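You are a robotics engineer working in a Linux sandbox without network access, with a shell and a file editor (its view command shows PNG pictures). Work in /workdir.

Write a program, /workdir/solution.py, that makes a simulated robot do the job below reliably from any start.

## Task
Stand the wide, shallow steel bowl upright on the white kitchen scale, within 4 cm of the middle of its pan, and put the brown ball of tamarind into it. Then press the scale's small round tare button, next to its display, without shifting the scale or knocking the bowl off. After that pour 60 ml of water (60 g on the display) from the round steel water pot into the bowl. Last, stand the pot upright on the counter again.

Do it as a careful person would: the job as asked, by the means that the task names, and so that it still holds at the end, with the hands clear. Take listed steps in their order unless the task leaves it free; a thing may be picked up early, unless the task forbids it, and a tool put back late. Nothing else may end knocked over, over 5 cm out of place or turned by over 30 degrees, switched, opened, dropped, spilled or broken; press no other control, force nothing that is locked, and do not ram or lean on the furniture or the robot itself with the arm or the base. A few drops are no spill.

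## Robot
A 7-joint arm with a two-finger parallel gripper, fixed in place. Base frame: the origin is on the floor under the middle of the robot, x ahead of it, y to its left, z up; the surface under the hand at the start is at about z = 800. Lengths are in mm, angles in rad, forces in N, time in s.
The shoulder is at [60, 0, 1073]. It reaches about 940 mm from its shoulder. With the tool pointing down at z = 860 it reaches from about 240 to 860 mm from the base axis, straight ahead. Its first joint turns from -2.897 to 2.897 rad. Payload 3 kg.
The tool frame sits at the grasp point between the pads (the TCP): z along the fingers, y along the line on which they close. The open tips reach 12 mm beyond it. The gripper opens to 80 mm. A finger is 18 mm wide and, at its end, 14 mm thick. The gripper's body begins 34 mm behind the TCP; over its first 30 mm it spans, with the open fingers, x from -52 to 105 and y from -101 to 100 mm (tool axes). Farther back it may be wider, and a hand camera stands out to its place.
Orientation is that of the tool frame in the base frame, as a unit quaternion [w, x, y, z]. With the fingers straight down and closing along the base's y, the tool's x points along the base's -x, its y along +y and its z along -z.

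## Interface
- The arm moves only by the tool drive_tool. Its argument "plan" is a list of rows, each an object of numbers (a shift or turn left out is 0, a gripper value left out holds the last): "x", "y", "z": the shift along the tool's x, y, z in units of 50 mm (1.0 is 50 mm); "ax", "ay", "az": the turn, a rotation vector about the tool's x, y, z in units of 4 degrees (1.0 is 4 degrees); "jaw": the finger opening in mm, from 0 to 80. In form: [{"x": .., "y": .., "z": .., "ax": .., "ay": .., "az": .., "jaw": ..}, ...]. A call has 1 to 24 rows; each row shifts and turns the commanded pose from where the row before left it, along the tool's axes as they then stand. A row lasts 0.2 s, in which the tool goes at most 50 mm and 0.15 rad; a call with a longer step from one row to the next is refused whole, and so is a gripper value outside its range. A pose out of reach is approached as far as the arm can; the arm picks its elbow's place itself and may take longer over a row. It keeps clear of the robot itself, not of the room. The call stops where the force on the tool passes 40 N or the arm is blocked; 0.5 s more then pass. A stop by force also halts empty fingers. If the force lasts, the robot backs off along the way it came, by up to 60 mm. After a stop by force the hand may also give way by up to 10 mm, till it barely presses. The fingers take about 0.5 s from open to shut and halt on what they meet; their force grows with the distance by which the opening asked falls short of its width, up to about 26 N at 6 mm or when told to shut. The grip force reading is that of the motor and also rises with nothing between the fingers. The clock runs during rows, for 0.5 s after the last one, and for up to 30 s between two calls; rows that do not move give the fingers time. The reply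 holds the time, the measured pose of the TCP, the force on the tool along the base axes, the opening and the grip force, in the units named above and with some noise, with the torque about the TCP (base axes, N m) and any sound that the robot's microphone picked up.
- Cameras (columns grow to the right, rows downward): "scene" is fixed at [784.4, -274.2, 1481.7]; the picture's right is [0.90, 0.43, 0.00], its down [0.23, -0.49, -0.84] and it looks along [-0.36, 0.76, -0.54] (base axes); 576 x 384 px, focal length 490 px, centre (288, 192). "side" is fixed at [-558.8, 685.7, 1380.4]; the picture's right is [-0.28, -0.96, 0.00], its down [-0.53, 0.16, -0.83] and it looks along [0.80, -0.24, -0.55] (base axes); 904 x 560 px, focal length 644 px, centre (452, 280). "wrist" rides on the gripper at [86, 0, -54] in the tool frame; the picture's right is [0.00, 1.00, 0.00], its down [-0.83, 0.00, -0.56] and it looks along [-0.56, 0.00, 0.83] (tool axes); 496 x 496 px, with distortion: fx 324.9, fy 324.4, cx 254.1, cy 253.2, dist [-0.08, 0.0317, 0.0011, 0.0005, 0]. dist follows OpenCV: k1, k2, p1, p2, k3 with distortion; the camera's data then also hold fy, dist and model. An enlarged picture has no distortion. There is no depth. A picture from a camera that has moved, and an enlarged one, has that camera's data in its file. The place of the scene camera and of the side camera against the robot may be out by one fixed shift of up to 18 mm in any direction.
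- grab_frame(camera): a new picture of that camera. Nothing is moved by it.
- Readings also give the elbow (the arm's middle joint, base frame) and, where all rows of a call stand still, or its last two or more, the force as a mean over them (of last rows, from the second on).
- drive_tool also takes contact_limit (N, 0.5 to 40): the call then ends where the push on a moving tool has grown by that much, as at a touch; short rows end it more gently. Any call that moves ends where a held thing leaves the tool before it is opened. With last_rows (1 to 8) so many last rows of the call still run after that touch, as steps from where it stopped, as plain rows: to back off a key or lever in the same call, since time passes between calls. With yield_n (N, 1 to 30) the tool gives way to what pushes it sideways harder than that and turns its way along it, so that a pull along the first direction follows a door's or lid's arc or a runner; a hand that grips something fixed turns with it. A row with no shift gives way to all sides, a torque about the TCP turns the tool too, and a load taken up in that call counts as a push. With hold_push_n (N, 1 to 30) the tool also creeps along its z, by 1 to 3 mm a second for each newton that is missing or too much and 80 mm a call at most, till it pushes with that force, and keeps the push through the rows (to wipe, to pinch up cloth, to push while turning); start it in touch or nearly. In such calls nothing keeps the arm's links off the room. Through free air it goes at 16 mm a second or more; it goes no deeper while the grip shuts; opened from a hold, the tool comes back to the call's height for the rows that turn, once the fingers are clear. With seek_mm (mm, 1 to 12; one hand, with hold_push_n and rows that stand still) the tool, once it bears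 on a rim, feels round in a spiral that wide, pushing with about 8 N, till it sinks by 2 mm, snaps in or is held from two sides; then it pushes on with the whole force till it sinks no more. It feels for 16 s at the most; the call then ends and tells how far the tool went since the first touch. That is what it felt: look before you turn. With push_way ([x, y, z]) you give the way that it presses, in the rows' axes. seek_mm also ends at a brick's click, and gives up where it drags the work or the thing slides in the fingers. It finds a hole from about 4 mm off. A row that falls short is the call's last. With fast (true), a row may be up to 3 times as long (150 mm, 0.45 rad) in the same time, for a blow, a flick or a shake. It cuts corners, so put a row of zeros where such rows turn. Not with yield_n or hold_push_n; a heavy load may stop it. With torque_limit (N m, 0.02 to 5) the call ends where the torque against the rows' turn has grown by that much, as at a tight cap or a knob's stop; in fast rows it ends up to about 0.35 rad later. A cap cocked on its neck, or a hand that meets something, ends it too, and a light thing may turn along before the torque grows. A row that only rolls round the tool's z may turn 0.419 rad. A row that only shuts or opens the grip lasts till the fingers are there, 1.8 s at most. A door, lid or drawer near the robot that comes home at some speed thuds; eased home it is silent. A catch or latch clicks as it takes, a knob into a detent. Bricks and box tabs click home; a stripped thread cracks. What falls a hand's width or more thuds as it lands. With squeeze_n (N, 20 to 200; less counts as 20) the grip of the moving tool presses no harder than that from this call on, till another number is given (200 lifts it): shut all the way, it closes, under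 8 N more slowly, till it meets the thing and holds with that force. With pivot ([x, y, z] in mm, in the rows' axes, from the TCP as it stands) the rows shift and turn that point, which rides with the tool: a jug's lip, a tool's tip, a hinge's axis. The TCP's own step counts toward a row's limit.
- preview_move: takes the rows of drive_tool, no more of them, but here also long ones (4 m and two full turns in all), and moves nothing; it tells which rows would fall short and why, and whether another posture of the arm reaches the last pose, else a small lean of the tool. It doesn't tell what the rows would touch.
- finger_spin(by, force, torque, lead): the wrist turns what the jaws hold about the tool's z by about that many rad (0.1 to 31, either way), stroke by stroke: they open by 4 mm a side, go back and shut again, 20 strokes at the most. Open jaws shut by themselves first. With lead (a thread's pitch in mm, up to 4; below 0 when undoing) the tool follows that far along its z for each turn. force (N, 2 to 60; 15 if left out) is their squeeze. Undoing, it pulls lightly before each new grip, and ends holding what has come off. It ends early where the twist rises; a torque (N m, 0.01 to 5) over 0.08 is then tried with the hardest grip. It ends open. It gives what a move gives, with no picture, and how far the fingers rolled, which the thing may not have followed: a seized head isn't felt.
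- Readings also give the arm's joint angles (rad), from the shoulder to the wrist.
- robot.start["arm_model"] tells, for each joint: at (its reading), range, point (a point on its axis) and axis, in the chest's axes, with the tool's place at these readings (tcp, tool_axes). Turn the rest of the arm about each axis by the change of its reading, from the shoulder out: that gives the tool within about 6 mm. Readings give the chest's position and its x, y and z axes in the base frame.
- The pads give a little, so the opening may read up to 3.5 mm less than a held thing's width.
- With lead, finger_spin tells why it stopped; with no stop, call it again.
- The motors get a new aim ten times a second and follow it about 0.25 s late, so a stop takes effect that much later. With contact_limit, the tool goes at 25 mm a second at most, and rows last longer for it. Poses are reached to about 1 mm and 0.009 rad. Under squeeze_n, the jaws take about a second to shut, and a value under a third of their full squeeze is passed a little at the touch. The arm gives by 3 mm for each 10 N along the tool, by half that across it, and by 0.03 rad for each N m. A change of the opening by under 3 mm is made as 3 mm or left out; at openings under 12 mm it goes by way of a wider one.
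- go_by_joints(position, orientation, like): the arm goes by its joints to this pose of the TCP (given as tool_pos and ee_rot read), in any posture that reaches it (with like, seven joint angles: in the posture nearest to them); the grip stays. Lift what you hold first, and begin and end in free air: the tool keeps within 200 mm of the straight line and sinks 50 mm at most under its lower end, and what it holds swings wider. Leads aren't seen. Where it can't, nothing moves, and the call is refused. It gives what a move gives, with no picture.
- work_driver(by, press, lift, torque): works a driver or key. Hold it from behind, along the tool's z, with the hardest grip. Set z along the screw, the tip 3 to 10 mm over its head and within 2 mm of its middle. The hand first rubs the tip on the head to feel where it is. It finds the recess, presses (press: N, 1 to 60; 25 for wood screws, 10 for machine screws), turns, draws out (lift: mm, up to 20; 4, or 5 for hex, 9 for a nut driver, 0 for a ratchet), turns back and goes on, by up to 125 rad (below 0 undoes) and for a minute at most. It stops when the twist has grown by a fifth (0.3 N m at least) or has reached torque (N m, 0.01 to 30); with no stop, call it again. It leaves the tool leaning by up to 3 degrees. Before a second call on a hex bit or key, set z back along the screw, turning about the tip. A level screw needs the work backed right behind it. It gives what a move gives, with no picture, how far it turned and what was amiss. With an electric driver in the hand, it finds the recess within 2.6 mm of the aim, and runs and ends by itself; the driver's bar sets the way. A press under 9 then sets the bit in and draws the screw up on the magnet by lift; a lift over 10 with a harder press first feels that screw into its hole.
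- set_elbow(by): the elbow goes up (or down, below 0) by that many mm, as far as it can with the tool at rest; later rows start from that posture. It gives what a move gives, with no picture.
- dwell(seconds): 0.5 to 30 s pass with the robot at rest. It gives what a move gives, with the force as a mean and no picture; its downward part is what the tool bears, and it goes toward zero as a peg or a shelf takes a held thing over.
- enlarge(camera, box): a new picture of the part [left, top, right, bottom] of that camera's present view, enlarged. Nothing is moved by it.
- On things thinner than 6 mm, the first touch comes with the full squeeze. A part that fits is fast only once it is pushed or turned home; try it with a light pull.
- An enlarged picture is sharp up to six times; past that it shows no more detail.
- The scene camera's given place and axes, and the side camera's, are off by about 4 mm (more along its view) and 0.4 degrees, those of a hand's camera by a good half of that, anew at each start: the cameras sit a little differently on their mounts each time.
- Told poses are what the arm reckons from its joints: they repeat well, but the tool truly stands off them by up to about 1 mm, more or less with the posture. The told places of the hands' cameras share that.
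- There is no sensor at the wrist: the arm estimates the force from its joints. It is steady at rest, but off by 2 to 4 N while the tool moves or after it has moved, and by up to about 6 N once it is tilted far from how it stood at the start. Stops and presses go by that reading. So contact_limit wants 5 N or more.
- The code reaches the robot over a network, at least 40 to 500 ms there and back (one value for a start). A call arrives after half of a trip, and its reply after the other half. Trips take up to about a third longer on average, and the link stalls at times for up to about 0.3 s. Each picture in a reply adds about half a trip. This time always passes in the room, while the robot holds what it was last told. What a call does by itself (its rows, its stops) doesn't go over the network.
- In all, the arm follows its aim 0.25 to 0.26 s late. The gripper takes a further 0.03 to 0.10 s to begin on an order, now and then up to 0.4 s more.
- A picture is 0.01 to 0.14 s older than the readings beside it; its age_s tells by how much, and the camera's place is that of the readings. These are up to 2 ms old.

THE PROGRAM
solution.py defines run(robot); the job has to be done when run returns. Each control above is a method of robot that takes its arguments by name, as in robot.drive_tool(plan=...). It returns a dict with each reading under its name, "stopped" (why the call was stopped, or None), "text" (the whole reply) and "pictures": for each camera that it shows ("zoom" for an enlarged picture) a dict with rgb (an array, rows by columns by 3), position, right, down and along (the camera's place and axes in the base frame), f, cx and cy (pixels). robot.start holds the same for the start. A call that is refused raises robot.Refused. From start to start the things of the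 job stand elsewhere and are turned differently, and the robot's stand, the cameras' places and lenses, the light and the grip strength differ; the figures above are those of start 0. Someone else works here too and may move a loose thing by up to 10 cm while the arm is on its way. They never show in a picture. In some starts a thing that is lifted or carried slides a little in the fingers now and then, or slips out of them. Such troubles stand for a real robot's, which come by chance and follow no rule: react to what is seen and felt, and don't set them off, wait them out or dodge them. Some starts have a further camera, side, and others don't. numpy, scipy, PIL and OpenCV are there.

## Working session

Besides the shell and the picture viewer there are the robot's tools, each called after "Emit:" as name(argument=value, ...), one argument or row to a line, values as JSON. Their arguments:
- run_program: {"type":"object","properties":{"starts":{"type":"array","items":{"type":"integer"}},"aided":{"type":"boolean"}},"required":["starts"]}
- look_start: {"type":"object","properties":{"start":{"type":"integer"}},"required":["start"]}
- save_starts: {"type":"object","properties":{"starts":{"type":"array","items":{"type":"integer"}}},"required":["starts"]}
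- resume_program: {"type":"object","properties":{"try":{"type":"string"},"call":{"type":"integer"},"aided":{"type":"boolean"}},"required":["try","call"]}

Start 0 reads:
time: 0.0
tool_pos: [154.1, 434.5, 1186.8]
ee_rot: [0.0, 0.0, 1.0, 0.0]
ft_force: [0.0, 0.0, 0.0]
ft_torque: [0.0, 0.0, 0.0]
finger_gap: 80.0
finger_force: 0.0
joint angles: [1.318, -0.367, 0.033, 2.157, 0.012, 1.351, 1.346]
elbow: [48.1, -34.0, 1397.9]
chest position: [-0.0, -0.1, 1072.9]
chest axes: [[1.0, 0.0004, 0.0], [-0.0004, 1.0, 0.0], [0.0, 0.0, 1.0]]
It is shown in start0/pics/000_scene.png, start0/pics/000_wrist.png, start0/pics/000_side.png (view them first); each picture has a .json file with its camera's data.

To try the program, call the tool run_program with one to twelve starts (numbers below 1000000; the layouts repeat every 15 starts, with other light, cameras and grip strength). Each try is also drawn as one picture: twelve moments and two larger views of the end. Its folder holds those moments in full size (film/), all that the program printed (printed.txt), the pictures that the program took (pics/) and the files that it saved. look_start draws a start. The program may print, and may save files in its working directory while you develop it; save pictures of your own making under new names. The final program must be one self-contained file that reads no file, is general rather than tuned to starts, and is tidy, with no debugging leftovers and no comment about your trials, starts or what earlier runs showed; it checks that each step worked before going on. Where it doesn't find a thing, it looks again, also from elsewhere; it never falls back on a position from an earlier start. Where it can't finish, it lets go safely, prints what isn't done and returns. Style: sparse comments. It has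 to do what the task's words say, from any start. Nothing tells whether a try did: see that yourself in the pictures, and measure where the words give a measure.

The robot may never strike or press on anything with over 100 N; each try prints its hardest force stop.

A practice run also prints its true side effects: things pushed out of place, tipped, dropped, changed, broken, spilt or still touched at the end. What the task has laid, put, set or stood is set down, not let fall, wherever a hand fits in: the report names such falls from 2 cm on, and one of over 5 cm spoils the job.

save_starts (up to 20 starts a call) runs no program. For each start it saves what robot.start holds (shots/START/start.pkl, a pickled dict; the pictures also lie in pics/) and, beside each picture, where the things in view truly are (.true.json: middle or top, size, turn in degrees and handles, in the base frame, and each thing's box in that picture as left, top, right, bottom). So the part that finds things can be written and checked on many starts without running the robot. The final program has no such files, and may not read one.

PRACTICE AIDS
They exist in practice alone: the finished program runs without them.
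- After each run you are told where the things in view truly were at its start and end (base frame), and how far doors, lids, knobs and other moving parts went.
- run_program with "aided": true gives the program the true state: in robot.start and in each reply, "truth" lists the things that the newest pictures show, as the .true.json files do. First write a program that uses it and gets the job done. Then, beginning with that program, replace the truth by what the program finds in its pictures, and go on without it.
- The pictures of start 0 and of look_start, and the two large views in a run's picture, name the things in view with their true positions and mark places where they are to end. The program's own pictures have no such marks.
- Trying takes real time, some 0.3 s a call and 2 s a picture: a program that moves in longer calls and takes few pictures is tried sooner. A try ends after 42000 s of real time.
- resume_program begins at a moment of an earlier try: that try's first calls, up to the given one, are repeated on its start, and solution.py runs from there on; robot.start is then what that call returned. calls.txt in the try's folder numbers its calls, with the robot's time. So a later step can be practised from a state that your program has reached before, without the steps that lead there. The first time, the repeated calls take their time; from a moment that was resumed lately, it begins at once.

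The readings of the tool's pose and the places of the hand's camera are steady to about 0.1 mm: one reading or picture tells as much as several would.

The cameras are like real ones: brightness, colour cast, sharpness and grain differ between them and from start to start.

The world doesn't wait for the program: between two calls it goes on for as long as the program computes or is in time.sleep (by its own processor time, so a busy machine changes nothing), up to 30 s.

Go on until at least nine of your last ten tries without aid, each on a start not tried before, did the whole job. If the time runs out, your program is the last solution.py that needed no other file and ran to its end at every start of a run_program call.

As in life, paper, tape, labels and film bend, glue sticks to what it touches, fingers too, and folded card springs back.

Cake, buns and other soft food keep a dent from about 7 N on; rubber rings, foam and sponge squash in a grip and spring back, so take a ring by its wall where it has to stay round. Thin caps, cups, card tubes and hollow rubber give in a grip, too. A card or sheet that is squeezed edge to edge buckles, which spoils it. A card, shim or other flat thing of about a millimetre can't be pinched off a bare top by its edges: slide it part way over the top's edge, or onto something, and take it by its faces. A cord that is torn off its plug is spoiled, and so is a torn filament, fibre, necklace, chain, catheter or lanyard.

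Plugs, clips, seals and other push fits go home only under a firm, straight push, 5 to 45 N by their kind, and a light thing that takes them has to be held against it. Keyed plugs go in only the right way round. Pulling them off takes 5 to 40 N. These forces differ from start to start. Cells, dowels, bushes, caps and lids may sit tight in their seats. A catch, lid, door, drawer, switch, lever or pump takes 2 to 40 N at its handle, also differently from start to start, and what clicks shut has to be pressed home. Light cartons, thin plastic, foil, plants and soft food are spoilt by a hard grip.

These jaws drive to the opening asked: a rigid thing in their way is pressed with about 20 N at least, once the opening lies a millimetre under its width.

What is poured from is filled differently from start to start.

```bash
cd /workdir; ls -laR . | head -50; cat start0/pics/*.json; nproc; free -g; python3 -c "import cv2, scipy, numpy, sys; print(cv2.__version__, scipy.__version__, numpy.__version__, sys.version)"
```

```text
.:
total 16
drwxr-xr-x  4 agent agent 4096 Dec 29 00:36 .
drwxr-xr-x 22 root  root  4096 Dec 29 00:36 ..
drwxr-xr-x  2 agent agent 4096 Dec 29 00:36 pics
drwxr-xr-x  3 agent agent 4096 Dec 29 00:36 start0

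./pics:
total 8
drwxr-xr-x 2 agent agent 4096 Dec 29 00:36 .
drwxr-xr-x 4 agent agent 4096 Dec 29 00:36 ..

./start0:
total 12
drwxr-xr-x 3 agent agent 4096 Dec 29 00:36 .
drwxr-xr-x 4 agent agent 4096 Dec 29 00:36 ..
drwxr-xr-x 2 agent agent 4096 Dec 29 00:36 pics

./start0/pics:
total 1404
drwxr-xr-x 2 agent agent   4096 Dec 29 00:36 .
drwxr-xr-x 3 agent agent   4096 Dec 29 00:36 ..
-rw-r--r-- 1 agent agent    196 Jan  1  1970 000_scene.json
-rw-r--r-- 1 agent agent 396751 Jan  1  1970 000_scene.png
-rw-r--r-- 1 agent agent    198 Jan  1  1970 000_side.json
-rw-r--r-- 1 agent agent 706134 Jan  1  1970 000_side.png
-rw-r--r-- 1 agent agent    268 Jan  1  1970 000_wrist.json
-rw-r--r-- 1 agent agent 310550 Jan  1  1970 000_wrist.png
{"position": [784.4, -274.2, 1481.7], "right": [0.9049, 0.4256, 0.0], "down": [0.2306, -0.4903, -0.8405], "along": [-0.3577, 0.7606, -0.5418], "f": 490.3, "cx": 288.0, "cy": 192.0, "age_s": 0.115}{"position": [-558.8, 685.7, 1380.4], "right": [-0.2831, -0.9591, 0.0], "down": [-0.5288, 0.1561, -0.8343], "along": [0.8001, -0.2362, -0.5514], "f": 643.7, "cx": 452.0, "cy": 280.0, "age_s": 0.126}{"position": [68.7, 434.0, 1241.0], "right": [-0.0015, 1.0, 0.0009], "down": [0.8267, 0.0008, 0.5626], "along": [0.5626, 0.0016, -0.8267], "f": 324.9, "cx": 254.1, "cy": 253.2, "fy": 324.4, "dist": [-0.08, 0.0317, 0.0011, 0.0005, 0], "model": "radial", "age_s": 0.123}2
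               total        used        free      shared  buff/cache   available
Mem:               3           0           3           0           0           3
Swap:              0           0           0
4.12.0 1.16.1 2.3.5 3.13.15 (main, Aug  5 2026, 12:25:43) [GCC 15.3.0]
```

View /workdir/start0/pics/000_scene.png

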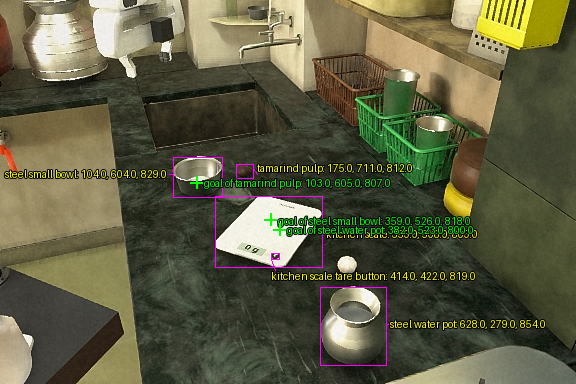

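View /workdir/start0/pics/000_wrist.png

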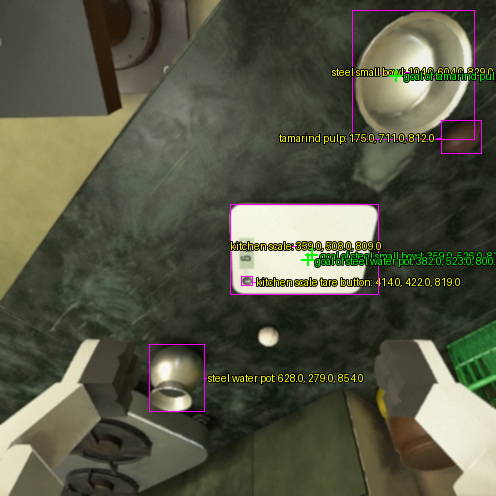

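View /workdir/start0/pics/000_side.png

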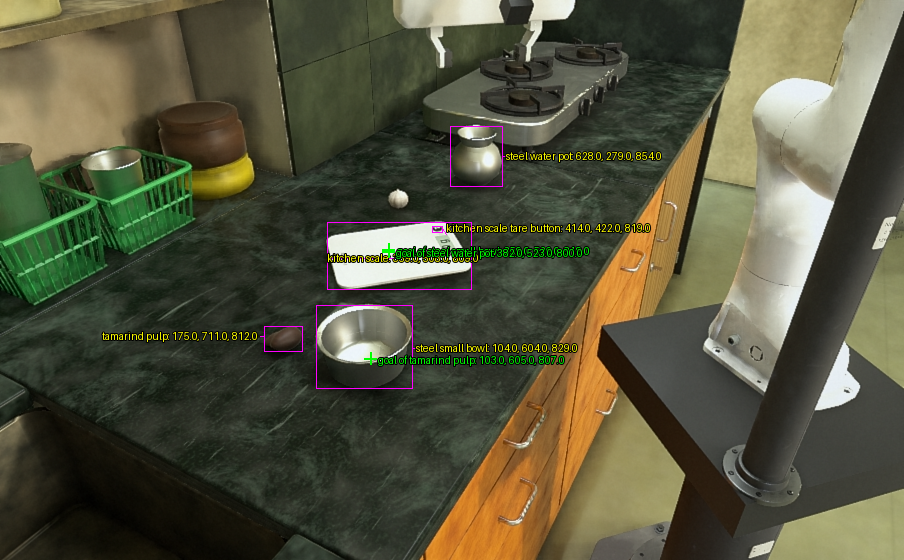

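Emit:
save_starts(
  starts=[0,1,2,3,4,5,6,7,8,9,10,11,12,13,14,15,16,17,18,19],
)

```text
shots/0: start.pkl, pics/000_scene.true.json, pics/000_wrist.true.json, pics/000_side.true.json
shots/1: start.pkl, pics/000_scene.true.json, pics/000_wrist.true.json, pics/000_side.true.json
shots/2: start.pkl, pics/000_scene.true.json, pics/000_wrist.true.json, pics/000_side.true.json
shots/3: start.pkl, pics/000_scene.true.json, pics/000_wrist.true.json, pics/000_side.true.json
shots/4: start.pkl, pics/000_scene.true.json, pics/000_wrist.true.json, pics/000_side.true.json
shots/5: start.pkl, pics/000_scene.true.json, pics/000_wrist.true.json, pics/000_side.true.json
shots/6: start.pkl, pics/000_scene.true.json, pics/000_wrist.true.json, pics/000_side.true.json
shots/7: start.pkl, pics/000_scene.true.json, pics/000_wrist.true.json, pics/000_side.true.json
shots/8: start.pkl, pics/000_scene.true.json, pics/000_wrist.true.json, pics/000_side.true.json
shots/9: start.pkl, pics/000_scene.true.json, pics/000_wrist.true.json, pics/000_side.true.json
shots/10: start.pkl, pics/000_scene.true.json, pics/000_wrist.true.json, pics/000_side.true.json
shots/11: start.pkl, pics/000_scene.true.json, pics/000_wrist.true.json, pics/000_side.true.json
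shots/12: start.pkl, pics/000_scene.true.json, pics/000_wrist.true.json, pics/000_side.true.json
shots/13: start.pkl, pics/000_scene.true.json, pics/000_wrist.true.json, pics/000_side.true.json
shots/14: start.pkl, pics/000_scene.true.json, pics/000_wrist.true.json, pics/000_side.true.json
shots/15: start.pkl, pics/000_scene.true.json, pics/000_wrist.true.json, pics/000_side.true.json
shots/16: start.pkl, pics/000_scene.true.json, pics/000_wrist.true.json, pics/000_side.true.json
shots/17: start.pkl, pics/000_scene.true.json, pics/000_wrist.true.json, pics/000_side.true.json
shots/18: start.pkl, pics/000_scene.true.json, pics/000_wrist.true.json, pics/000_side.true.json
shots/19: start.pkl, pics/000_scene.true.json, pics/000_wrist.true.json, pics/000_side.true.json
```

```bash
cd /workdir; ls shots/0 shots/0/pics; cat shots/0/pics/*.true.json; echo; python3 -c "
import pickle
d=pickle.load(open('shots/0/start.pkl','rb'))
for k,v in d.items():
    if k=='pictures':
        for c,p in v.items(): print(c,{a:(b if a!='rgb' else b.shape) for a,b in p.items()})
    else: print(k,v)
"
```

```text
shots/0:
pics
start.pkl

shots/0/pics:
000_scene.json
000_scene.png
000_scene.true.json
000_side.json
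000_side.png
000_side.true.json
000_wrist.json
000_wrist.png
000_wrist.true.json
{"time_s": 0.0, "things": [{"name": "steel small bowl", "centre": [104.0, 604.0, 829.0], "size": [115.0, 116.0, 57.0], "yaw": -64.0, "tilt": 0, "foot_top_z": [800.0, 857.0], "box": [173, 157, 222, 197]}, {"name": "kitchen scale pan", "top": [359.0, 526.0, 818.0], "size": [146.0, 140.0], "yaw": 0.0}, {"name": "tamarind pulp", "centre": [175.0, 711.0, 812.0], "size": [50.0, 50.0, 30.0], "yaw": 143.0, "tilt": 22, "foot_top_z": [786.0, 839.0], "box": [236, 164, 253, 178]}, {"name": "kitchen scale tare button", "centre": [414.0, 422.0, 819.0], "handles": [[414.0, 422.0, 821.0]], "moves": "slides", "axis": [0.0, 0.0, -1.0], "now": -0.0, "shut_open": [0.0, 2.0], "box": [271, 253, 279, 259]}, {"name": "steel water pot", "centre": [628.0, 279.0, 854.0], "size": [105.0, 106.0, 107.0], "yaw": 161.0, "tilt": 0, "foot_top_z": [800.0, 907.0], "box": [320, 287, 386, 365]}, {"name": "granite counter", "top": [382.0, 523.0, 800.0], "size": [840.0, 600.0], "yaw": -45.0}, {"name": "kitchen scale", "centre": [359.0, 508.0, 809.0], "size": [170.0, 220.0, 18.0], "yaw": 0.0, "tilt": 0, "foot_top_z": [800.0, 818.0], "box": [215, 196, 322, 267]}]}{"time_s": 0.0, "things": [{"name": "steel small bowl", "centre": [104.0, 604.0, 829.0], "size": [115.0, 116.0, 57.0], "yaw": -64.0, "tilt": 0, "foot_top_z": [800.0, 857.0], "box": [316, 305, 412, 388]}, {"name": "kitchen scale pan", "top": [359.0, 526.0, 818.0], "size": [146.0, 140.0], "yaw": 0.0}, {"name": "tamarind pulp", "centre": [175.0, 711.0, 812.0], "size": [50.0, 50.0, 30.0], "yaw": 143.0, "tilt": 22, "foot_top_z": [786.0, 839.0], "box": [264, 326, 302, 351]}, {"name": "kitchen scale tare button", "centre": [414.0, 422.0, 819.0], "handles": [[414.0, 422.0, 821.0]],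 "moves": "slides", "axis": [0.0, 0.0, -1.0], "now": -0.0, "shut_open": [0.0, 2.0], "box": [432, 226, 442, 232]}, {"name": "steel water pot", "centre": [628.0, 279.0, 854.0], "size": [105.0, 106.0, 107.0], "yaw": 161.0, "tilt": 0, "foot_top_z": [800.0, 907.0], "box": [450, 126, 502, 186]}, {"name": "granite counter", "top": [382.0, 523.0, 800.0], "size": [840.0, 600.0], "yaw": -45.0}, {"name": "kitchen scale", "centre": [359.0, 508.0, 809.0], "size": [170.0, 220.0, 18.0], "yaw": 0.0, "tilt": 0, "foot_top_z": [800.0, 818.0], "box": [327, 222, 471, 289]}]}{"time_s": 0.0, "things": [{"name": "steel small bowl", "centre": [104.0, 604.0, 829.0], "size": [115.0, 116.0, 57.0], "yaw": -64.0, "tilt": 0, "foot_top_z": [800.0, 857.0], "box": [352, 10, 474, 139]}, {"name": "kitchen scale pan", "top": [359.0, 526.0, 818.0], "size": [146.0, 140.0], "yaw": 0.0}, {"name": "tamarind pulp", "centre": [175.0, 711.0, 812.0], "size": [50.0, 50.0, 30.0], "yaw": 143.0, "tilt": 22, "foot_top_z": [786.0, 839.0], "box": [441, 120, 481, 153]}, {"name": "kitchen scale tare button", "centre": [414.0, 422.0, 819.0], "handles": [[414.0, 422.0, 821.0]], "moves": "slides", "axis": [0.0, 0.0, -1.0], "now": -0.0, "shut_open": [0.0, 2.0], "box": [241, 276, 252, 285]}, {"name": "steel water pot", "centre": [628.0, 279.0, 854.0], "size": [105.0, 106.0, 107.0], "yaw": 161.0, "tilt": 0, "foot_top_z": [800.0, 907.0], "box": [149, 344, 204, 411]}, {"name": "granite counter", "top": [382.0, 523.0, 800.0], "size": [840.0, 600.0], "yaw": -45.0}, {"name": "kitchen scale", "centre": [359.0, 508.0, 809.0], "size": [170.0, 220.0, 18.0], "yaw": 0.0, "tilt": 0, "foot_top_z": [800.0, 818.0], "box": [230, 204, 378, 294]}]}
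stopped None
text time: 0.0
tool_pos: [154.1, 434.5, 1186.8]
ee_rot: [0.0, 0.0, 1.0, 0.0]
ft_force: [0.0, 0.0, 0.0]
ft_torque: [0.0, 0.0, 0.0]
finger_gap: 80.0
finger_force: 0.0
joint angles: [1.318, -0.367, 0.033, 2.157, 0.012, 1.351, 1.346]
elbow: [48.1, -34.0, 1397.9]
chest position: [-0.0, -0.1, 1072.9]
chest axes: [[1.0, 0.0004, 0.0], [-0.0004, 1.0, 0.0], [0.0, 0.0, 1.0]]
time 0.0
tool_pos [154.1, 434.5, 1186.8]
ee_rot [0.0, 0.0, 1.0, 0.0]
ft_force [0.0, 0.0, 0.0]
ft_torque [0.0, 0.0, 0.0]
finger_gap 80.0
finger_force 0.0
joint angles [1.318, -0.367, 0.033, 2.157, 0.012, 1.351, 1.346]
elbow [48.1, -34.0, 1397.9]
chest position [-0.0, -0.1, 1072.9]
chest axes [[1.0, 0.0004, 0.0], [-0.0004, 1.0, 0.0], [0.0, 0.0, 1.0]]
scene {'position': array([ 784.4, -274.2, 1481.7]), 'right': array([0.9049, 0.4256, 0.    ]), 'down': array([ 0.2306, -0.4903, -0.8405]), 'along': array([-0.3577,  0.7606, -0.5418]), 'f': 490.3, 'cx': 288.0, 'cy': 192.0, 'age_s': 0.115, 'rgb': (384, 576, 3)}
wrist {'position': array([  68.7,  434. , 1241. ]), 'right': array([-1.5e-03,  1.0e+00,  9.0e-04]), 'down': array([8.267e-01, 8.000e-04, 5.626e-01]), 'along': array([ 0.5626,  0.0016, -0.8267]), 'f': 324.9, 'cx': 254.1, 'cy': 253.2, 'fy': 324.4, 'dist': array([-0.08  ,  0.0317,  0.0011,  0.0005,  0.    ]), 'model': 'radial', 'age_s': 0.123, 'rgb': (496, 496, 3)}
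side {'position': array([-558.8,  685.7, 1380.4]), 'right': array([-0.2831, -0.9591,  0.    ]), 'down': array([-0.5288,  0.1561, -0.8343]), 'along': array([ 0.8001, -0.2362, -0.5514]), 'f': 643.7, 'cx': 452.0, 'cy': 280.0, 'age_s': 0.126, 'rgb': (560, 904, 3)}
arm_model {'at': [1.31807, -0.36652, 0.03299, 2.15793, 0.01222, 1.35001, 1.34582], 'range': [[-2.86234, 2.86234], [-1.72788, 1.72788], [-2.86234, 2.86234], [0.10472, 3.03687], [-2.86234, 2.86234], [-0.57596, 3.12414], [-3.64774, 2.07694]], 'point': [[60.0, 0.0, 0.0], [60.0, 0.0, 0.0], [31.7, -109.7, 295.0], [48.3, -34.5, 324.6], [134.7, 348.7, 321.0], [134.7, 348.7, 321.0], [154.3, 434.4, 214.0]], 'axis': [[0.0, 0.0, 1.0], [-0.9682, 0.25, 0.0], [-0.0896, -0.347, 0.9336], [-0.9754, 0.22, -0.0118], [0.2172, 0.9512, -0.219], [-0.9749, 0.2227, 0.0002], [-0.0002, 0.0, -1.0]], 'slides': [False, False, False, False, False, False, False], 'tcp': [154.3, 434.4, 114.0], 'tool_axes': [[-1.0, -0.0004, 0.0002], [-0.0004, 1.0, 0.0], [-0.0002, 0.0, -1.0]]}
```

```bash
cd /workdir; cat > summ.py <<'E'
import pickle, json, glob, numpy as np
for s in range(20):
    d=pickle.load(open(f'shots/{s}/start.pkl','rb'))
    T={}
    for f in glob.glob(f'shots/{s}/pics/*.true.json'):
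        for t in json.load(open(f))['things']: T[t['name']]=t
    print('==',s,d['tool_pos'],d['ee_rot'],d['joint angles'],d['chest position'],list(d['pictures']), {c:p['rgb'].shape[:2] for c,p in d['pictures'].items()})
    print('   scene',d['pictures']['scene']['position'],d['pictures']['scene']['f'],'wrist f',d['pictures']['wrist']['f'], d['arm_model']['point'][0])
    for n,t in sorted(T.items()):
        print('   ',n,t.get('centre',t.get('top')),t.get('size'),t.get('yaw'),t.get('tilt'),t.get('foot_top_z'))
E
python3 summ.py
```

```text
== 0 [154.1, 434.5, 1186.8] [0.0, 0.0, 1.0, 0.0] [1.318, -0.367, 0.033, 2.157, 0.012, 1.351, 1.346] [-0.0, -0.1, 1072.9] ['scene', 'wrist', 'side'] {'scene': (384, 576), 'wrist': (496, 496), 'side': (560, 904)}
   scene [ 784.4 -274.2 1481.7] 490.3 wrist f 324.9 [60.0, 0.0, 0.0]
    granite counter [382.0, 523.0, 800.0] [840.0, 600.0] -45.0 None None
    kitchen scale [359.0, 508.0, 809.0] [170.0, 220.0, 18.0] 0.0 0 [800.0, 818.0]
    kitchen scale pan [359.0, 526.0, 818.0] [146.0, 140.0] 0.0 None None
    kitchen scale tare button [414.0, 422.0, 819.0] None None None None
    steel small bowl [104.0, 604.0, 829.0] [115.0, 116.0, 57.0] -64.0 0 [800.0, 857.0]
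    steel water pot [628.0, 279.0, 854.0] [105.0, 106.0, 107.0] 161.0 0 [800.0, 907.0]
    tamarind pulp [175.0, 711.0, 812.0] [50.0, 50.0, 30.0] 143.0 22 [786.0, 839.0]
== 1 [139.3, 437.3, 1158.4] [0.0, -0.001, 1.0, 0.0] [1.354, -0.363, 0.031, 2.229, 0.012, 1.276, 1.381] [0.0, 0.1, 1072.9] ['scene', 'wrist', 'side'] {'scene': (384, 576), 'wrist': (496, 496), 'side': (560, 904)}
   scene [ 572.1 -408.1 1466.8] 479.7 wrist f 324.9 [60.0, 0.0, 0.0]
    granite counter [382.0, 523.0, 800.0] [840.0, 600.0] -45.0 None None
    kitchen scale [338.0, 441.0, 809.0] [170.0, 220.0, 18.0] -68.0 0 [800.0, 818.0]
    kitchen scale pan [354.0, 448.0, 818.0] [146.0, 140.0] -68.0 None None
    kitchen scale tare button [279.0, 358.0, 819.0] None None None None
    steel small bowl [120.0, 522.0, 829.0] [115.0, 116.0, 57.0] -107.0 0 [800.0, 857.0]
    steel water pot [538.0, 96.0, 854.0] [105.0, 106.0, 107.0] -56.0 0 [800.0, 907.0]
    tamarind pulp [295.0, 806.0, 812.0] [50.0, 50.0, 30.0] -11.0 22 [786.0, 839.0]
== 2 [302.8, 379.4, 1160.0] [0.001, -0.001, 1.0, 0.001] [0.97, -0.346, 0.026, 2.208, 0.009, 1.278, 0.991] [-0.1, 0.2, 1073.3] ['scene', 'wrist', 'side'] {'scene': (384, 576), 'wrist': (496, 496), 'side': (560, 904)}
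   scene [-412.8  336.7 1621.5] 470.3 wrist f 324.9 [60.0, 0.0, 0.0]
    garlic [563.0, 492.0, 816.0] [37.0, 37.0, 32.0] -45.0 0 [800.0, 832.0]
    granite counter [382.0, 594.0, 800.0] [840.0, 600.0] -45.0 None None
    kitchen scale [301.0, 513.0, 809.0] [170.0, 220.0, 18.0] -45.0 0 [800.0, 818.0]
    kitchen scale pan [314.0, 526.0, 818.0] [146.0, 140.0] -45.0 None None
    kitchen scale tare button [279.0, 414.0, 819.0] None None None None
    steel small bowl [140.0, 637.0, 829.0] [115.0, 116.0, 57.0] 25.0 0 [800.0, 857.0]
    steel water pot [487.0, 390.0, 854.0] [105.0, 106.0, 107.0] -9.0 0 [800.0, 907.0]
    tamarind pulp [302.0, 717.0, 812.0] [50.0, 50.0, 30.0] 140.0 22 [786.0, 839.0]
== 3 [321.1, 362.9, 1094.5] [0.001, -0.002, 1.0, 0.0] [1.028, -0.321, -0.075, 2.354, -0.028, 1.107, 0.967] [-0.1, -0.1, 1072.9] ['scene', 'wrist', 'side'] {'scene': (384, 576), 'wrist': (496, 496), 'side': (560, 904)}
   scene [1289.4  -69.6 1508.8] 360.9 wrist f 324.9 [60.0, 0.0, 0.0]
    granite counter [523.0, 311.0, 800.0] [840.0, 600.0] -45.0 None None
    kitchen scale [409.0, 217.0, 809.0] [170.0, 220.0, 18.0] -46.0 0 [800.0, 818.0]
    kitchen scale pan [422.0, 230.0, 818.0] [146.0, 140.0] -46.0 None None
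    kitchen scale tare button [386.0, 118.0, 819.0] None None None None
    steel small bowl [261.0, 334.0, 829.0] [115.0, 116.0, 57.0] -52.0 0 [800.0, 857.0]
    steel water pot [714.0, 121.0, 854.0] [105.0, 106.0, 107.0] -37.0 0 [800.0, 907.0]
    tamarind pulp [428.0, 693.0, 812.0] [50.0, 50.0, 30.0] 114.0 26 [784.0, 841.0]
== 4 [403.6, 269.1, 1095.6] [0.0, 0.0, 1.0, 0.0] [0.651, -0.356, 0.012, 2.382, 0.005, 1.114, 0.66] [0.2, 0.1, 1073.1] ['scene', 'wrist', 'side'] {'scene': (384, 576), 'wrist': (496, 496), 'side': (560, 904)}
   scene [-501.3  902.5 1998.4] 515.1 wrist f 324.9 [60.0, 0.0, 0.0]
    garlic [600.0, 419.0, 816.0] [37.0, 37.0, 32.0] -45.0 0 [800.0, 832.0]
    granite counter [382.0, 523.0, 800.0] [840.0, 600.0] -45.0 None None
    kitchen scale [334.0, 480.0, 809.0] [170.0, 220.0, 18.0] -12.0 0 [800.0, 818.0]
    kitchen scale pan [338.0, 498.0, 818.0] [146.0, 140.0] -12.0 None None
    kitchen scale tare button [370.0, 384.0, 819.0] None None None None
    steel small bowl [133.0, 599.0, 829.0] [115.0, 116.0, 57.0] -67.0 0 [800.0, 857.0]
    steel water pot [476.0, 26.0, 854.0] [105.0, 106.0, 107.0] -80.0 0 [800.0, 907.0]
    tamarind pulp [283.0, 742.0, 812.0] [50.0, 50.0, 30.0] 61.0 22 [786.0, 839.0]
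== 5 [418.3, 147.0, 1191.9] [0.0, -0.001, 1.0, 0.0] [0.323, -0.546, 0.052, 2.295, 0.028, 1.391, 0.361] [-0.1, 0.0, 1073.3] ['scene', 'wrist', 'side'] {'scene': (384, 576), 'wrist': (496, 496), 'side': (560, 904)}
   scene [-319.8  912.7 1522.9] 359.0 wrist f 324.9 [60.0, 0.0, 0.0]
    granite counter [417.0, 559.0, 800.0] [840.0, 600.0] -45.0 None None
    kitchen scale [375.0, 473.0, 809.0] [170.0, 220.0, 18.0] -45.0 0 [800.0, 818.0]
    kitchen scale pan [388.0, 486.0, 818.0] [146.0, 140.0] -45.0 None None
    kitchen scale tare button [354.0, 373.0, 819.0] None None None None
    steel small bowl [192.0, 607.0, 829.0] [115.0, 116.0, 57.0] -155.0 0 [800.0, 857.0]
    steel water pot [643.0, 187.0, 854.0] [105.0, 106.0, 107.0] 91.0 0 [800.0, 907.0]
    tamarind pulp [139.0, 850.0, 812.0] [50.0, 50.0, 30.0] -162.0 22 [786.0, 839.0]
== 6 [492.5, 50.4, 1195.4] [0.0, 0.0, 1.0, 0.0] [0.075, -0.394, 0.035, 2.162, 0.014, 1.374, 0.105] [-0.1, 0.0, 1073.0] ['scene', 'wrist', 'side'] {'scene': (384, 576), 'wrist': (496, 496), 'side': (560, 904)}
   scene [ 752.8  714.9 1824.3] 385.5 wrist f 324.9 [60.0, 0.0, 0.0]
    garlic [720.0, -17.0, 816.0] [37.0, 37.0, 32.0] -90.0 0 [800.0, 832.0]
    granite counter [640.0, 150.0, 800.0] [840.0, 600.0] -90.0 None None
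    kitchen scale [568.0, 169.0, 809.0] [170.0, 220.0, 18.0] -74.0 0 [800.0, 818.0]
    kitchen scale pan [585.0, 174.0, 818.0] [146.0, 140.0] -74.0 None None
    kitchen scale tare button [501.0, 92.0, 819.0] None None None None
    steel small bowl [498.0, 411.0, 829.0] [115.0, 116.0, 57.0] -153.0 0 [800.0, 857.0]
    steel water pot [504.0, -194.0, 854.0] [105.0, 106.0, 107.0] -51.0 0 [800.0, 907.0]
    tamarind pulp [495.0, 557.0, 812.0] [50.0, 50.0, 30.0] 165.0 22 [786.0, 839.0]
== 7 [71.5, 484.2, 1152.6] [0.0, 0.0, 1.0, 0.0] [1.105, -0.26, 0.4, 2.121, 0.105, 1.264, 1.461] [-0.1, 0.0, 1073.0] ['scene', 'wrist', 'side'] {'scene': (384, 576), 'wrist': (496, 496), 'side': (560, 904)}
   scene [1038.7  778.3 1717.8] 319.9 wrist f 324.9 [60.0, 0.0, 0.0]
    granite counter [350.0, 590.0, 800.0] [840.0, 600.0] 0.0 None None
    kitchen scale [333.0, 500.0, 809.0] [170.0, 220.0, 18.0] 0.0 0 [800.0, 818.0]
    kitchen scale pan [333.0, 518.0, 818.0] [146.0, 140.0] 0.0 None None
    kitchen scale tare button [388.0, 414.0, 819.0] None None None None
    steel small bowl [114.0, 443.0, 829.0] [115.0, 116.0, 57.0] -127.0 0 [800.0, 857.0]
    steel water pot [701.0, 322.0, 854.0] [105.0, 106.0, 107.0] 17.0 0 [800.0, 907.0]
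    tamarind pulp [-4.0, 840.0, 812.0] [50.0, 50.0, 30.0] 170.0 26 [784.0, 841.0]
== 8 [325.9, -359.3, 1106.1] [0.001, 0.001, 1.0, 0.001] [0.003, -0.508, -0.827, 2.316, -0.389, 1.211, -0.613] [-0.1, -0.1, 1073.0] ['scene', 'wrist', 'side'] {'scene': (384, 576), 'wrist': (496, 496), 'side': (560, 904)}
   scene [ 719.   418.2 1685.2] 473.1 wrist f 324.9 [60.0, 0.0, 0.0]
    garlic [384.0, -596.0, 816.0] [37.0, 37.0, 32.0] -135.0 0 [800.0, 832.0]
    granite counter [453.0, -382.0, 800.0] [840.0, 600.0] -135.0 None None
    kitchen scale [385.0, -349.0, 809.0] [170.0, 220.0, 18.0] -118.0 0 [800.0, 818.0]
    kitchen scale pan [401.0, -358.0, 818.0] [146.0, 140.0] -118.0 None None
    kitchen scale tare button [283.0, -357.0, 819.0] None None None None
    steel small bowl [491.0, -162.0, 829.0] [115.0, 116.0, 57.0] 38.0 0 [800.0, 857.0]
    steel water pot [158.0, -260.0, 854.0] [105.0, 106.0, 107.0] 137.0 0 [800.0, 907.0]
    tamarind pulp [681.0, -176.0, 812.0] [50.0, 50.0, 30.0] -168.0 22 [786.0, 839.0]
== 9 [-115.6, 471.2, 1108.9] [0.0, 0.0, 1.0, 0.0] [1.1, -0.23, 0.775, 2.152, 0.175, 1.162, 1.791] [0.3, -0.1, 1072.9] ['scene', 'wrist', 'side'] {'scene': (384, 576), 'wrist': (496, 496), 'side': (560, 904)}
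   scene [ 768.  -142.7 1672.4] 487.0 wrist f 324.9 [60.0, 0.0, 0.0]
    granite counter [417.0, 559.0, 800.0] [840.0, 600.0] -45.0 None None
    kitchen scale [348.0, 538.0, 809.0] [170.0, 220.0, 18.0] -64.0 0 [800.0, 818.0]
    kitchen scale pan [364.0, 545.0, 818.0] [146.0, 140.0] -64.0 None None
    kitchen scale tare button [294.0, 450.0, 819.0] None None None None
    steel small bowl [134.0, 637.0, 829.0] [115.0, 116.0, 57.0] 146.0 0 [800.0, 857.0]
    steel water pot [525.0, 291.0, 854.0] [105.0, 106.0, 107.0] -42.0 0 [800.0, 907.0]
    tamarind pulp [90.0, 760.0, 812.0] [50.0, 50.0, 30.0] 84.0 22 [786.0, 839.0]
== 10 [325.3, 356.4, 1108.0] [0.0, 0.0, 1.0, 0.0] [0.929, -0.34, 0.003, 2.335, 0.0, 1.147, 0.93] [-0.0, 0.1, 1073.0] ['scene', 'wrist', 'side'] {'scene': (384, 576), 'wrist': (496, 496), 'side': (560, 904)}
   scene [1136.7  556.5 1690.5] 422.7 wrist f 324.9 [60.0, 0.0, 0.0]
    granite counter [400.0, 640.0, 800.0] [840.0, 600.0] 0.0 None None
    kitchen scale [405.0, 568.0, 809.0] [170.0, 220.0, 18.0] 7.0 0 [800.0, 818.0]
    kitchen scale pan [403.0, 586.0, 818.0] [146.0, 140.0] 7.0 None None
    kitchen scale tare button [470.0, 490.0, 819.0] None None None None
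    steel small bowl [173.0, 463.0, 829.0] [115.0, 116.0, 57.0] 38.0 0 [800.0, 857.0]
    steel water pot [709.0, 509.0, 854.0] [105.0, 106.0, 107.0] 56.0 0 [800.0, 907.0]
    tamarind pulp [-17.0, 833.0, 812.0] [50.0, 50.0, 30.0] -34.0 22 [786.0, 839.0]
== 11 [378.9, 195.6, 1095.4] [-0.001, 0.0, 1.0, 0.0] [0.499, -0.56, 0.045, 2.552, 0.028, 1.15, 0.527] [-0.1, -0.1, 1072.9] ['scene', 'wrist', 'side'] {'scene': (384, 576), 'wrist': (496, 496), 'side': (560, 904)}
   scene [ 913.2 -528.5 1593.2] 509.0 wrist f 324.9 [60.0, 0.0, 0.0]
    granite counter [594.0, 240.0, 800.0] [840.0, 600.0] -45.0 None None
    kitchen scale [552.0, 199.0, 809.0] [170.0, 220.0, 18.0] -45.0 0 [800.0, 818.0]
    kitchen scale pan [565.0, 211.0, 818.0] [146.0, 140.0] -45.0 None None
    kitchen scale tare button [530.0, 99.0, 819.0] None None None None
    steel small bowl [356.0, 279.0, 829.0] [115.0, 116.0, 57.0] 20.0 0 [800.0, 857.0]
    steel water pot [870.0, 59.0, 854.0] [105.0, 106.0, 107.0] 30.0 0 [800.0, 907.0]
    tamarind pulp [414.0, 661.0, 812.0] [50.0, 50.0, 30.0] -86.0 22 [786.0, 839.0]
== 12 [330.5, 432.5, 1121.4] [0.0, 0.0, 1.0, 0.0] [1.012, -0.147, 0.0, 2.107, 0.0, 1.182, 1.012] [-0.1, 0.0, 1072.9] ['scene', 'wrist', 'side'] {'scene': (384, 576), 'wrist': (496, 496), 'side': (560, 904)}
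   scene [1087.3  263.1 1643.3] 328.4 wrist f 324.9 [60.0, 0.0, 0.0]
    garlic [561.0, 420.0, 816.0] [37.0, 37.0, 32.0] -45.0 0 [800.0, 832.0]
    granite counter [382.0, 523.0, 800.0] [840.0, 600.0] -45.0 None None
    kitchen scale [325.0, 516.0, 809.0] [170.0, 220.0, 18.0] -32.0 0 [800.0, 818.0]
    kitchen scale pan [335.0, 531.0, 818.0] [146.0, 140.0] -32.0 None None
    kitchen scale tare button [327.0, 414.0, 819.0] None None None None
    steel small bowl [110.0, 590.0, 829.0] [115.0, 116.0, 57.0] -60.0 0 [800.0, 857.0]
    steel water pot [487.0, 361.0, 854.0] [105.0, 106.0, 107.0] 43.0 0 [800.0, 907.0]
    tamarind pulp [314.0, 730.0, 812.0] [50.0, 50.0, 30.0] 153.0 22 [786.0, 839.0]
== 13 [322.9, 392.5, 1098.7] [0.0, 0.0, 1.0, 0.0] [0.976, -0.246, 0.003, 2.271, 0.002, 1.117, 0.979] [0.0, 0.0, 1073.0] ['scene', 'wrist', 'side'] {'scene': (384, 576), 'wrist': (496, 496), 'side': (560, 904)}
   scene [-465.   829.7 1509.2] 418.5 wrist f 324.9 [60.0, 0.0, 0.0]
    garlic [561.0, 458.0, 816.0] [37.0, 37.0, 32.0] -45.0 0 [800.0, 832.0]
    granite counter [382.0, 523.0, 800.0] [840.0, 600.0] -45.0 None None
    kitchen scale [352.0, 525.0, 809.0] [170.0, 220.0, 18.0] -41.0 0 [800.0, 818.0]
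    kitchen scale pan [364.0, 538.0, 818.0] [146.0, 140.0] -41.0 None None
    kitchen scale tare button [337.0, 424.0, 819.0] None None None None
    steel small bowl [78.0, 583.0, 829.0] [115.0, 116.0, 57.0] -129.0 0 [800.0, 857.0]
    steel water pot [525.0, 123.0, 854.0] [105.0, 106.0, 107.0] -20.0 0 [800.0, 907.0]
    tamarind pulp [76.0, 811.0, 812.0] [50.0, 50.0, 30.0] -23.0 22 [786.0, 839.0]
== 14 [372.2, 351.3, 1189.5] [0.0, -0.001, 1.0, 0.0] [0.82, -0.288, 0.021, 2.077, 0.005, 1.353, 0.838] [-0.2, 0.0, 1073.1] ['scene', 'wrist', 'side'] {'scene': (384, 576), 'wrist': (496, 496), 'side': (560, 904)}
   scene [-221.8  533.2 1819.6] 408.7 wrist f 324.9 [60.0, 0.0, 0.0]
    granite counter [417.0, 488.0, 800.0] [840.0, 600.0] -45.0 None None
    kitchen scale [387.0, 411.0, 809.0] [170.0, 220.0, 18.0] -69.0 0 [800.0, 818.0]
    kitchen scale pan [403.0, 418.0, 818.0] [146.0, 140.0] -69.0 None None
    kitchen scale tare button [327.0, 328.0, 819.0] None None None None
    steel small bowl [107.0, 541.0, 829.0] [115.0, 116.0, 57.0] -27.0 0 [800.0, 857.0]
    steel water pot [595.0, 175.0, 854.0] [105.0, 106.0, 107.0] 70.0 0 [800.0, 907.0]
    tamarind pulp [253.0, 694.0, 812.0] [50.0, 50.0, 30.0] 121.0 22 [786.0, 839.0]
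== 15 [307.3, 468.0, 1101.3] [0.0, 0.0, 1.0, 0.0] [1.079, -0.077, 0.005, 2.08, 0.0, 1.138, 1.084] [0.2, 0.0, 1073.0] ['scene', 'wrist', 'side'] {'scene': (384, 576), 'wrist': (496, 496), 'side': (560, 904)}
   scene [-208.5 1069.7 1600.8] 424.6 wrist f 324.9 [60.0, 0.0, 0.0]
    garlic [556.0, 462.0, 816.0] [37.0, 37.0, 32.0] -45.0 0 [800.0, 832.0]
    granite counter [382.0, 523.0, 800.0] [840.0, 600.0] -45.0 None None
    kitchen scale [359.0, 508.0, 809.0] [170.0, 220.0, 18.0] 0.0 0 [800.0, 818.0]
    kitchen scale pan [359.0, 526.0, 818.0] [146.0, 140.0] 0.0 None None
    kitchen scale tare button [414.0, 422.0, 819.0] None None None None
    steel small bowl [104.0, 604.0, 829.0] [115.0, 116.0, 57.0] -64.0 0 [800.0, 857.0]
    steel water pot [628.0, 279.0, 854.0] [105.0, 106.0, 107.0] 161.0 0 [800.0, 907.0]
    tamarind pulp [175.0, 711.0, 812.0] [50.0, 50.0, 30.0] 143.0 22 [786.0, 839.0]
== 16 [215.8, 454.2, 1144.7] [0.0, 0.0, 1.0, -0.001] [1.23, -0.248, 0.009, 2.152, 0.002, 1.237, 1.237] [-0.1, 0.1, 1073.1] ['scene', 'wrist', 'side'] {'scene': (384, 576), 'wrist': (496, 496), 'side': (560, 904)}
   scene [ 961.9   96.8 1714.1] 333.2 wrist f 324.9 [60.0, 0.0, 0.0]
    granite counter [382.0, 523.0, 800.0] [840.0, 600.0] -45.0 None None
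    kitchen scale [338.0, 441.0, 809.0] [170.0, 220.0, 18.0] -68.0 0 [800.0, 818.0]
    kitchen scale pan [354.0, 448.0, 818.0] [146.0, 140.0] -68.0 None None
    kitchen scale tare button [279.0, 358.0, 819.0] None None None None
    steel small bowl [120.0, 522.0, 829.0] [115.0, 116.0, 57.0] -107.0 0 [800.0, 857.0]
    steel water pot [538.0, 96.0, 854.0] [105.0, 106.0, 107.0] -56.0 0 [800.0, 907.0]
    tamarind pulp [295.0, 806.0, 812.0] [50.0, 50.0, 30.0] -11.0 22 [786.0, 839.0]
== 17 [116.4, 533.6, 1098.2] [0.0, -0.001, 1.0, 0.001] [1.428, -0.054, 0.037, 2.061, 0.003, 1.131, 1.463] [-0.1, 0.2, 1073.1] ['scene', 'wrist', 'side'] {'scene': (384, 576), 'wrist': (496, 496), 'side': (560, 904)}
   scene [ 618.3  -73.6 1732.9] 522.0 wrist f 324.9 [60.0, 0.0, 0.0]
    granite counter [382.0, 594.0, 800.0] [840.0, 600.0] -45.0 None None
    kitchen scale [301.0, 513.0, 809.0] [170.0, 220.0, 18.0] -45.0 0 [800.0, 818.0]
    kitchen scale pan [314.0, 526.0, 818.0] [146.0, 140.0] -45.0 None None
    kitchen scale tare button [279.0, 414.0, 819.0] None None None None
    steel small bowl [140.0, 637.0, 829.0] [115.0, 116.0, 57.0] 25.0 0 [800.0, 857.0]
    steel water pot [487.0, 390.0, 854.0] [105.0, 106.0, 107.0] -9.0 0 [800.0, 907.0]
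    tamarind pulp [302.0, 718.0, 812.0] [50.0, 50.0, 30.0] 140.0 22 [786.0, 839.0]
== 18 [324.4, 360.9, 1089.2] [-0.002, 0.001, 1.0, 0.0] [0.984, -0.316, -0.044, 2.361, -0.012, 1.096, 0.949] [0.1, -0.1, 1072.9] ['scene', 'wrist', 'side'] {'scene': (384, 576), 'wrist': (496, 496), 'side': (560, 904)}
   scene [1054.5  -21.  1781.2] 342.1 wrist f 324.9 [60.0, 0.0, 0.0]
    granite counter [523.0, 311.0, 800.0] [840.0, 600.0] -45.0 None None
    kitchen scale [409.0, 217.0, 809.0] [170.0, 220.0, 18.0] -46.0 0 [800.0, 818.0]
    kitchen scale pan [422.0, 230.0, 818.0] [146.0, 140.0] -46.0 None None
    kitchen scale tare button [386.0, 118.0, 819.0] None None None None
    steel small bowl [261.0, 334.0, 829.0] [115.0, 116.0, 57.0] -52.0 0 [800.0, 857.0]
    steel water pot [714.0, 121.0, 854.0] [105.0, 106.0, 107.0] -38.0 0 [800.0, 907.0]
    tamarind pulp [429.0, 693.0, 812.0] [50.0, 50.0, 30.0] 114.0 26 [784.0, 841.0]
== 19 [319.3, 365.9, 1115.3] [0.0, 0.001, 1.0, 0.001] [0.939, -0.333, 0.014, 2.311, 0.005, 1.161, 0.951] [-0.1, -0.1, 1073.0] ['scene', 'wrist', 'side'] {'scene': (384, 576), 'wrist': (496, 496), 'side': (560, 904)}
   scene [-687.   610.8 1924.1] 527.5 wrist f 324.9 [60.0, 0.0, 0.0]
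    garlic [600.0, 419.0, 816.0] [37.0, 37.0, 32.0] -45.0 0 [800.0, 832.0]
    granite counter [382.0, 523.0, 800.0] [840.0, 600.0] -45.0 None None
    kitchen scale [334.0, 480.0, 809.0] [170.0, 220.0, 18.0] -12.0 0 [800.0, 818.0]
    kitchen scale pan [338.0, 498.0, 818.0] [146.0, 140.0] -12.0 None None
    kitchen scale tare button [370.0, 384.0, 819.0] None None None None
    steel small bowl [133.0, 599.0, 829.0] [115.0, 116.0, 57.0] -67.0 0 [800.0, 857.0]
    steel water pot [476.0, 26.0, 854.0] [105.0, 106.0, 107.0] -80.0 0 [800.0, 907.0]
    tamarind pulp [283.0, 742.0, 812.0] [50.0, 50.0, 30.0] 61.0 22 [786.0, 839.0]
```

```bash
cd /workdir; mkdir -p v; cat > mont.py <<'E'
import pickle, cv2, numpy as np
for cam,nc,sz in (('scene',3,(576,384)),('wrist',4,(496,496)),('side',3,(603,373))):
  for part,rng in enumerate((range(0,8),range(8,16)) if cam=='wrist' else (range(0,9),range(9,18))):
    ims=[]
    for s in rng:
        d=pickle.load(open(f'shots/{s}/start.pkl','rb'))
        im=cv2.resize(d['pictures'][cam]['rgb'][:,:,::-1],sz) if cam in d['pictures'] else np.zeros((sz[1],sz[0],3),np.uint8)
        im=np.ascontiguousarray(im); cv2.putText(im,str(s),(5,25),0,0.9,(0,0,255),2); ims.append(im)
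    cv2.imwrite(f'v/{cam}{part}.png',np.vstack([np.hstack(ims[i:i+nc]) for i in range(0,len(ims),nc)]))
E
python3 mont.py
```

```text
(no output)
```

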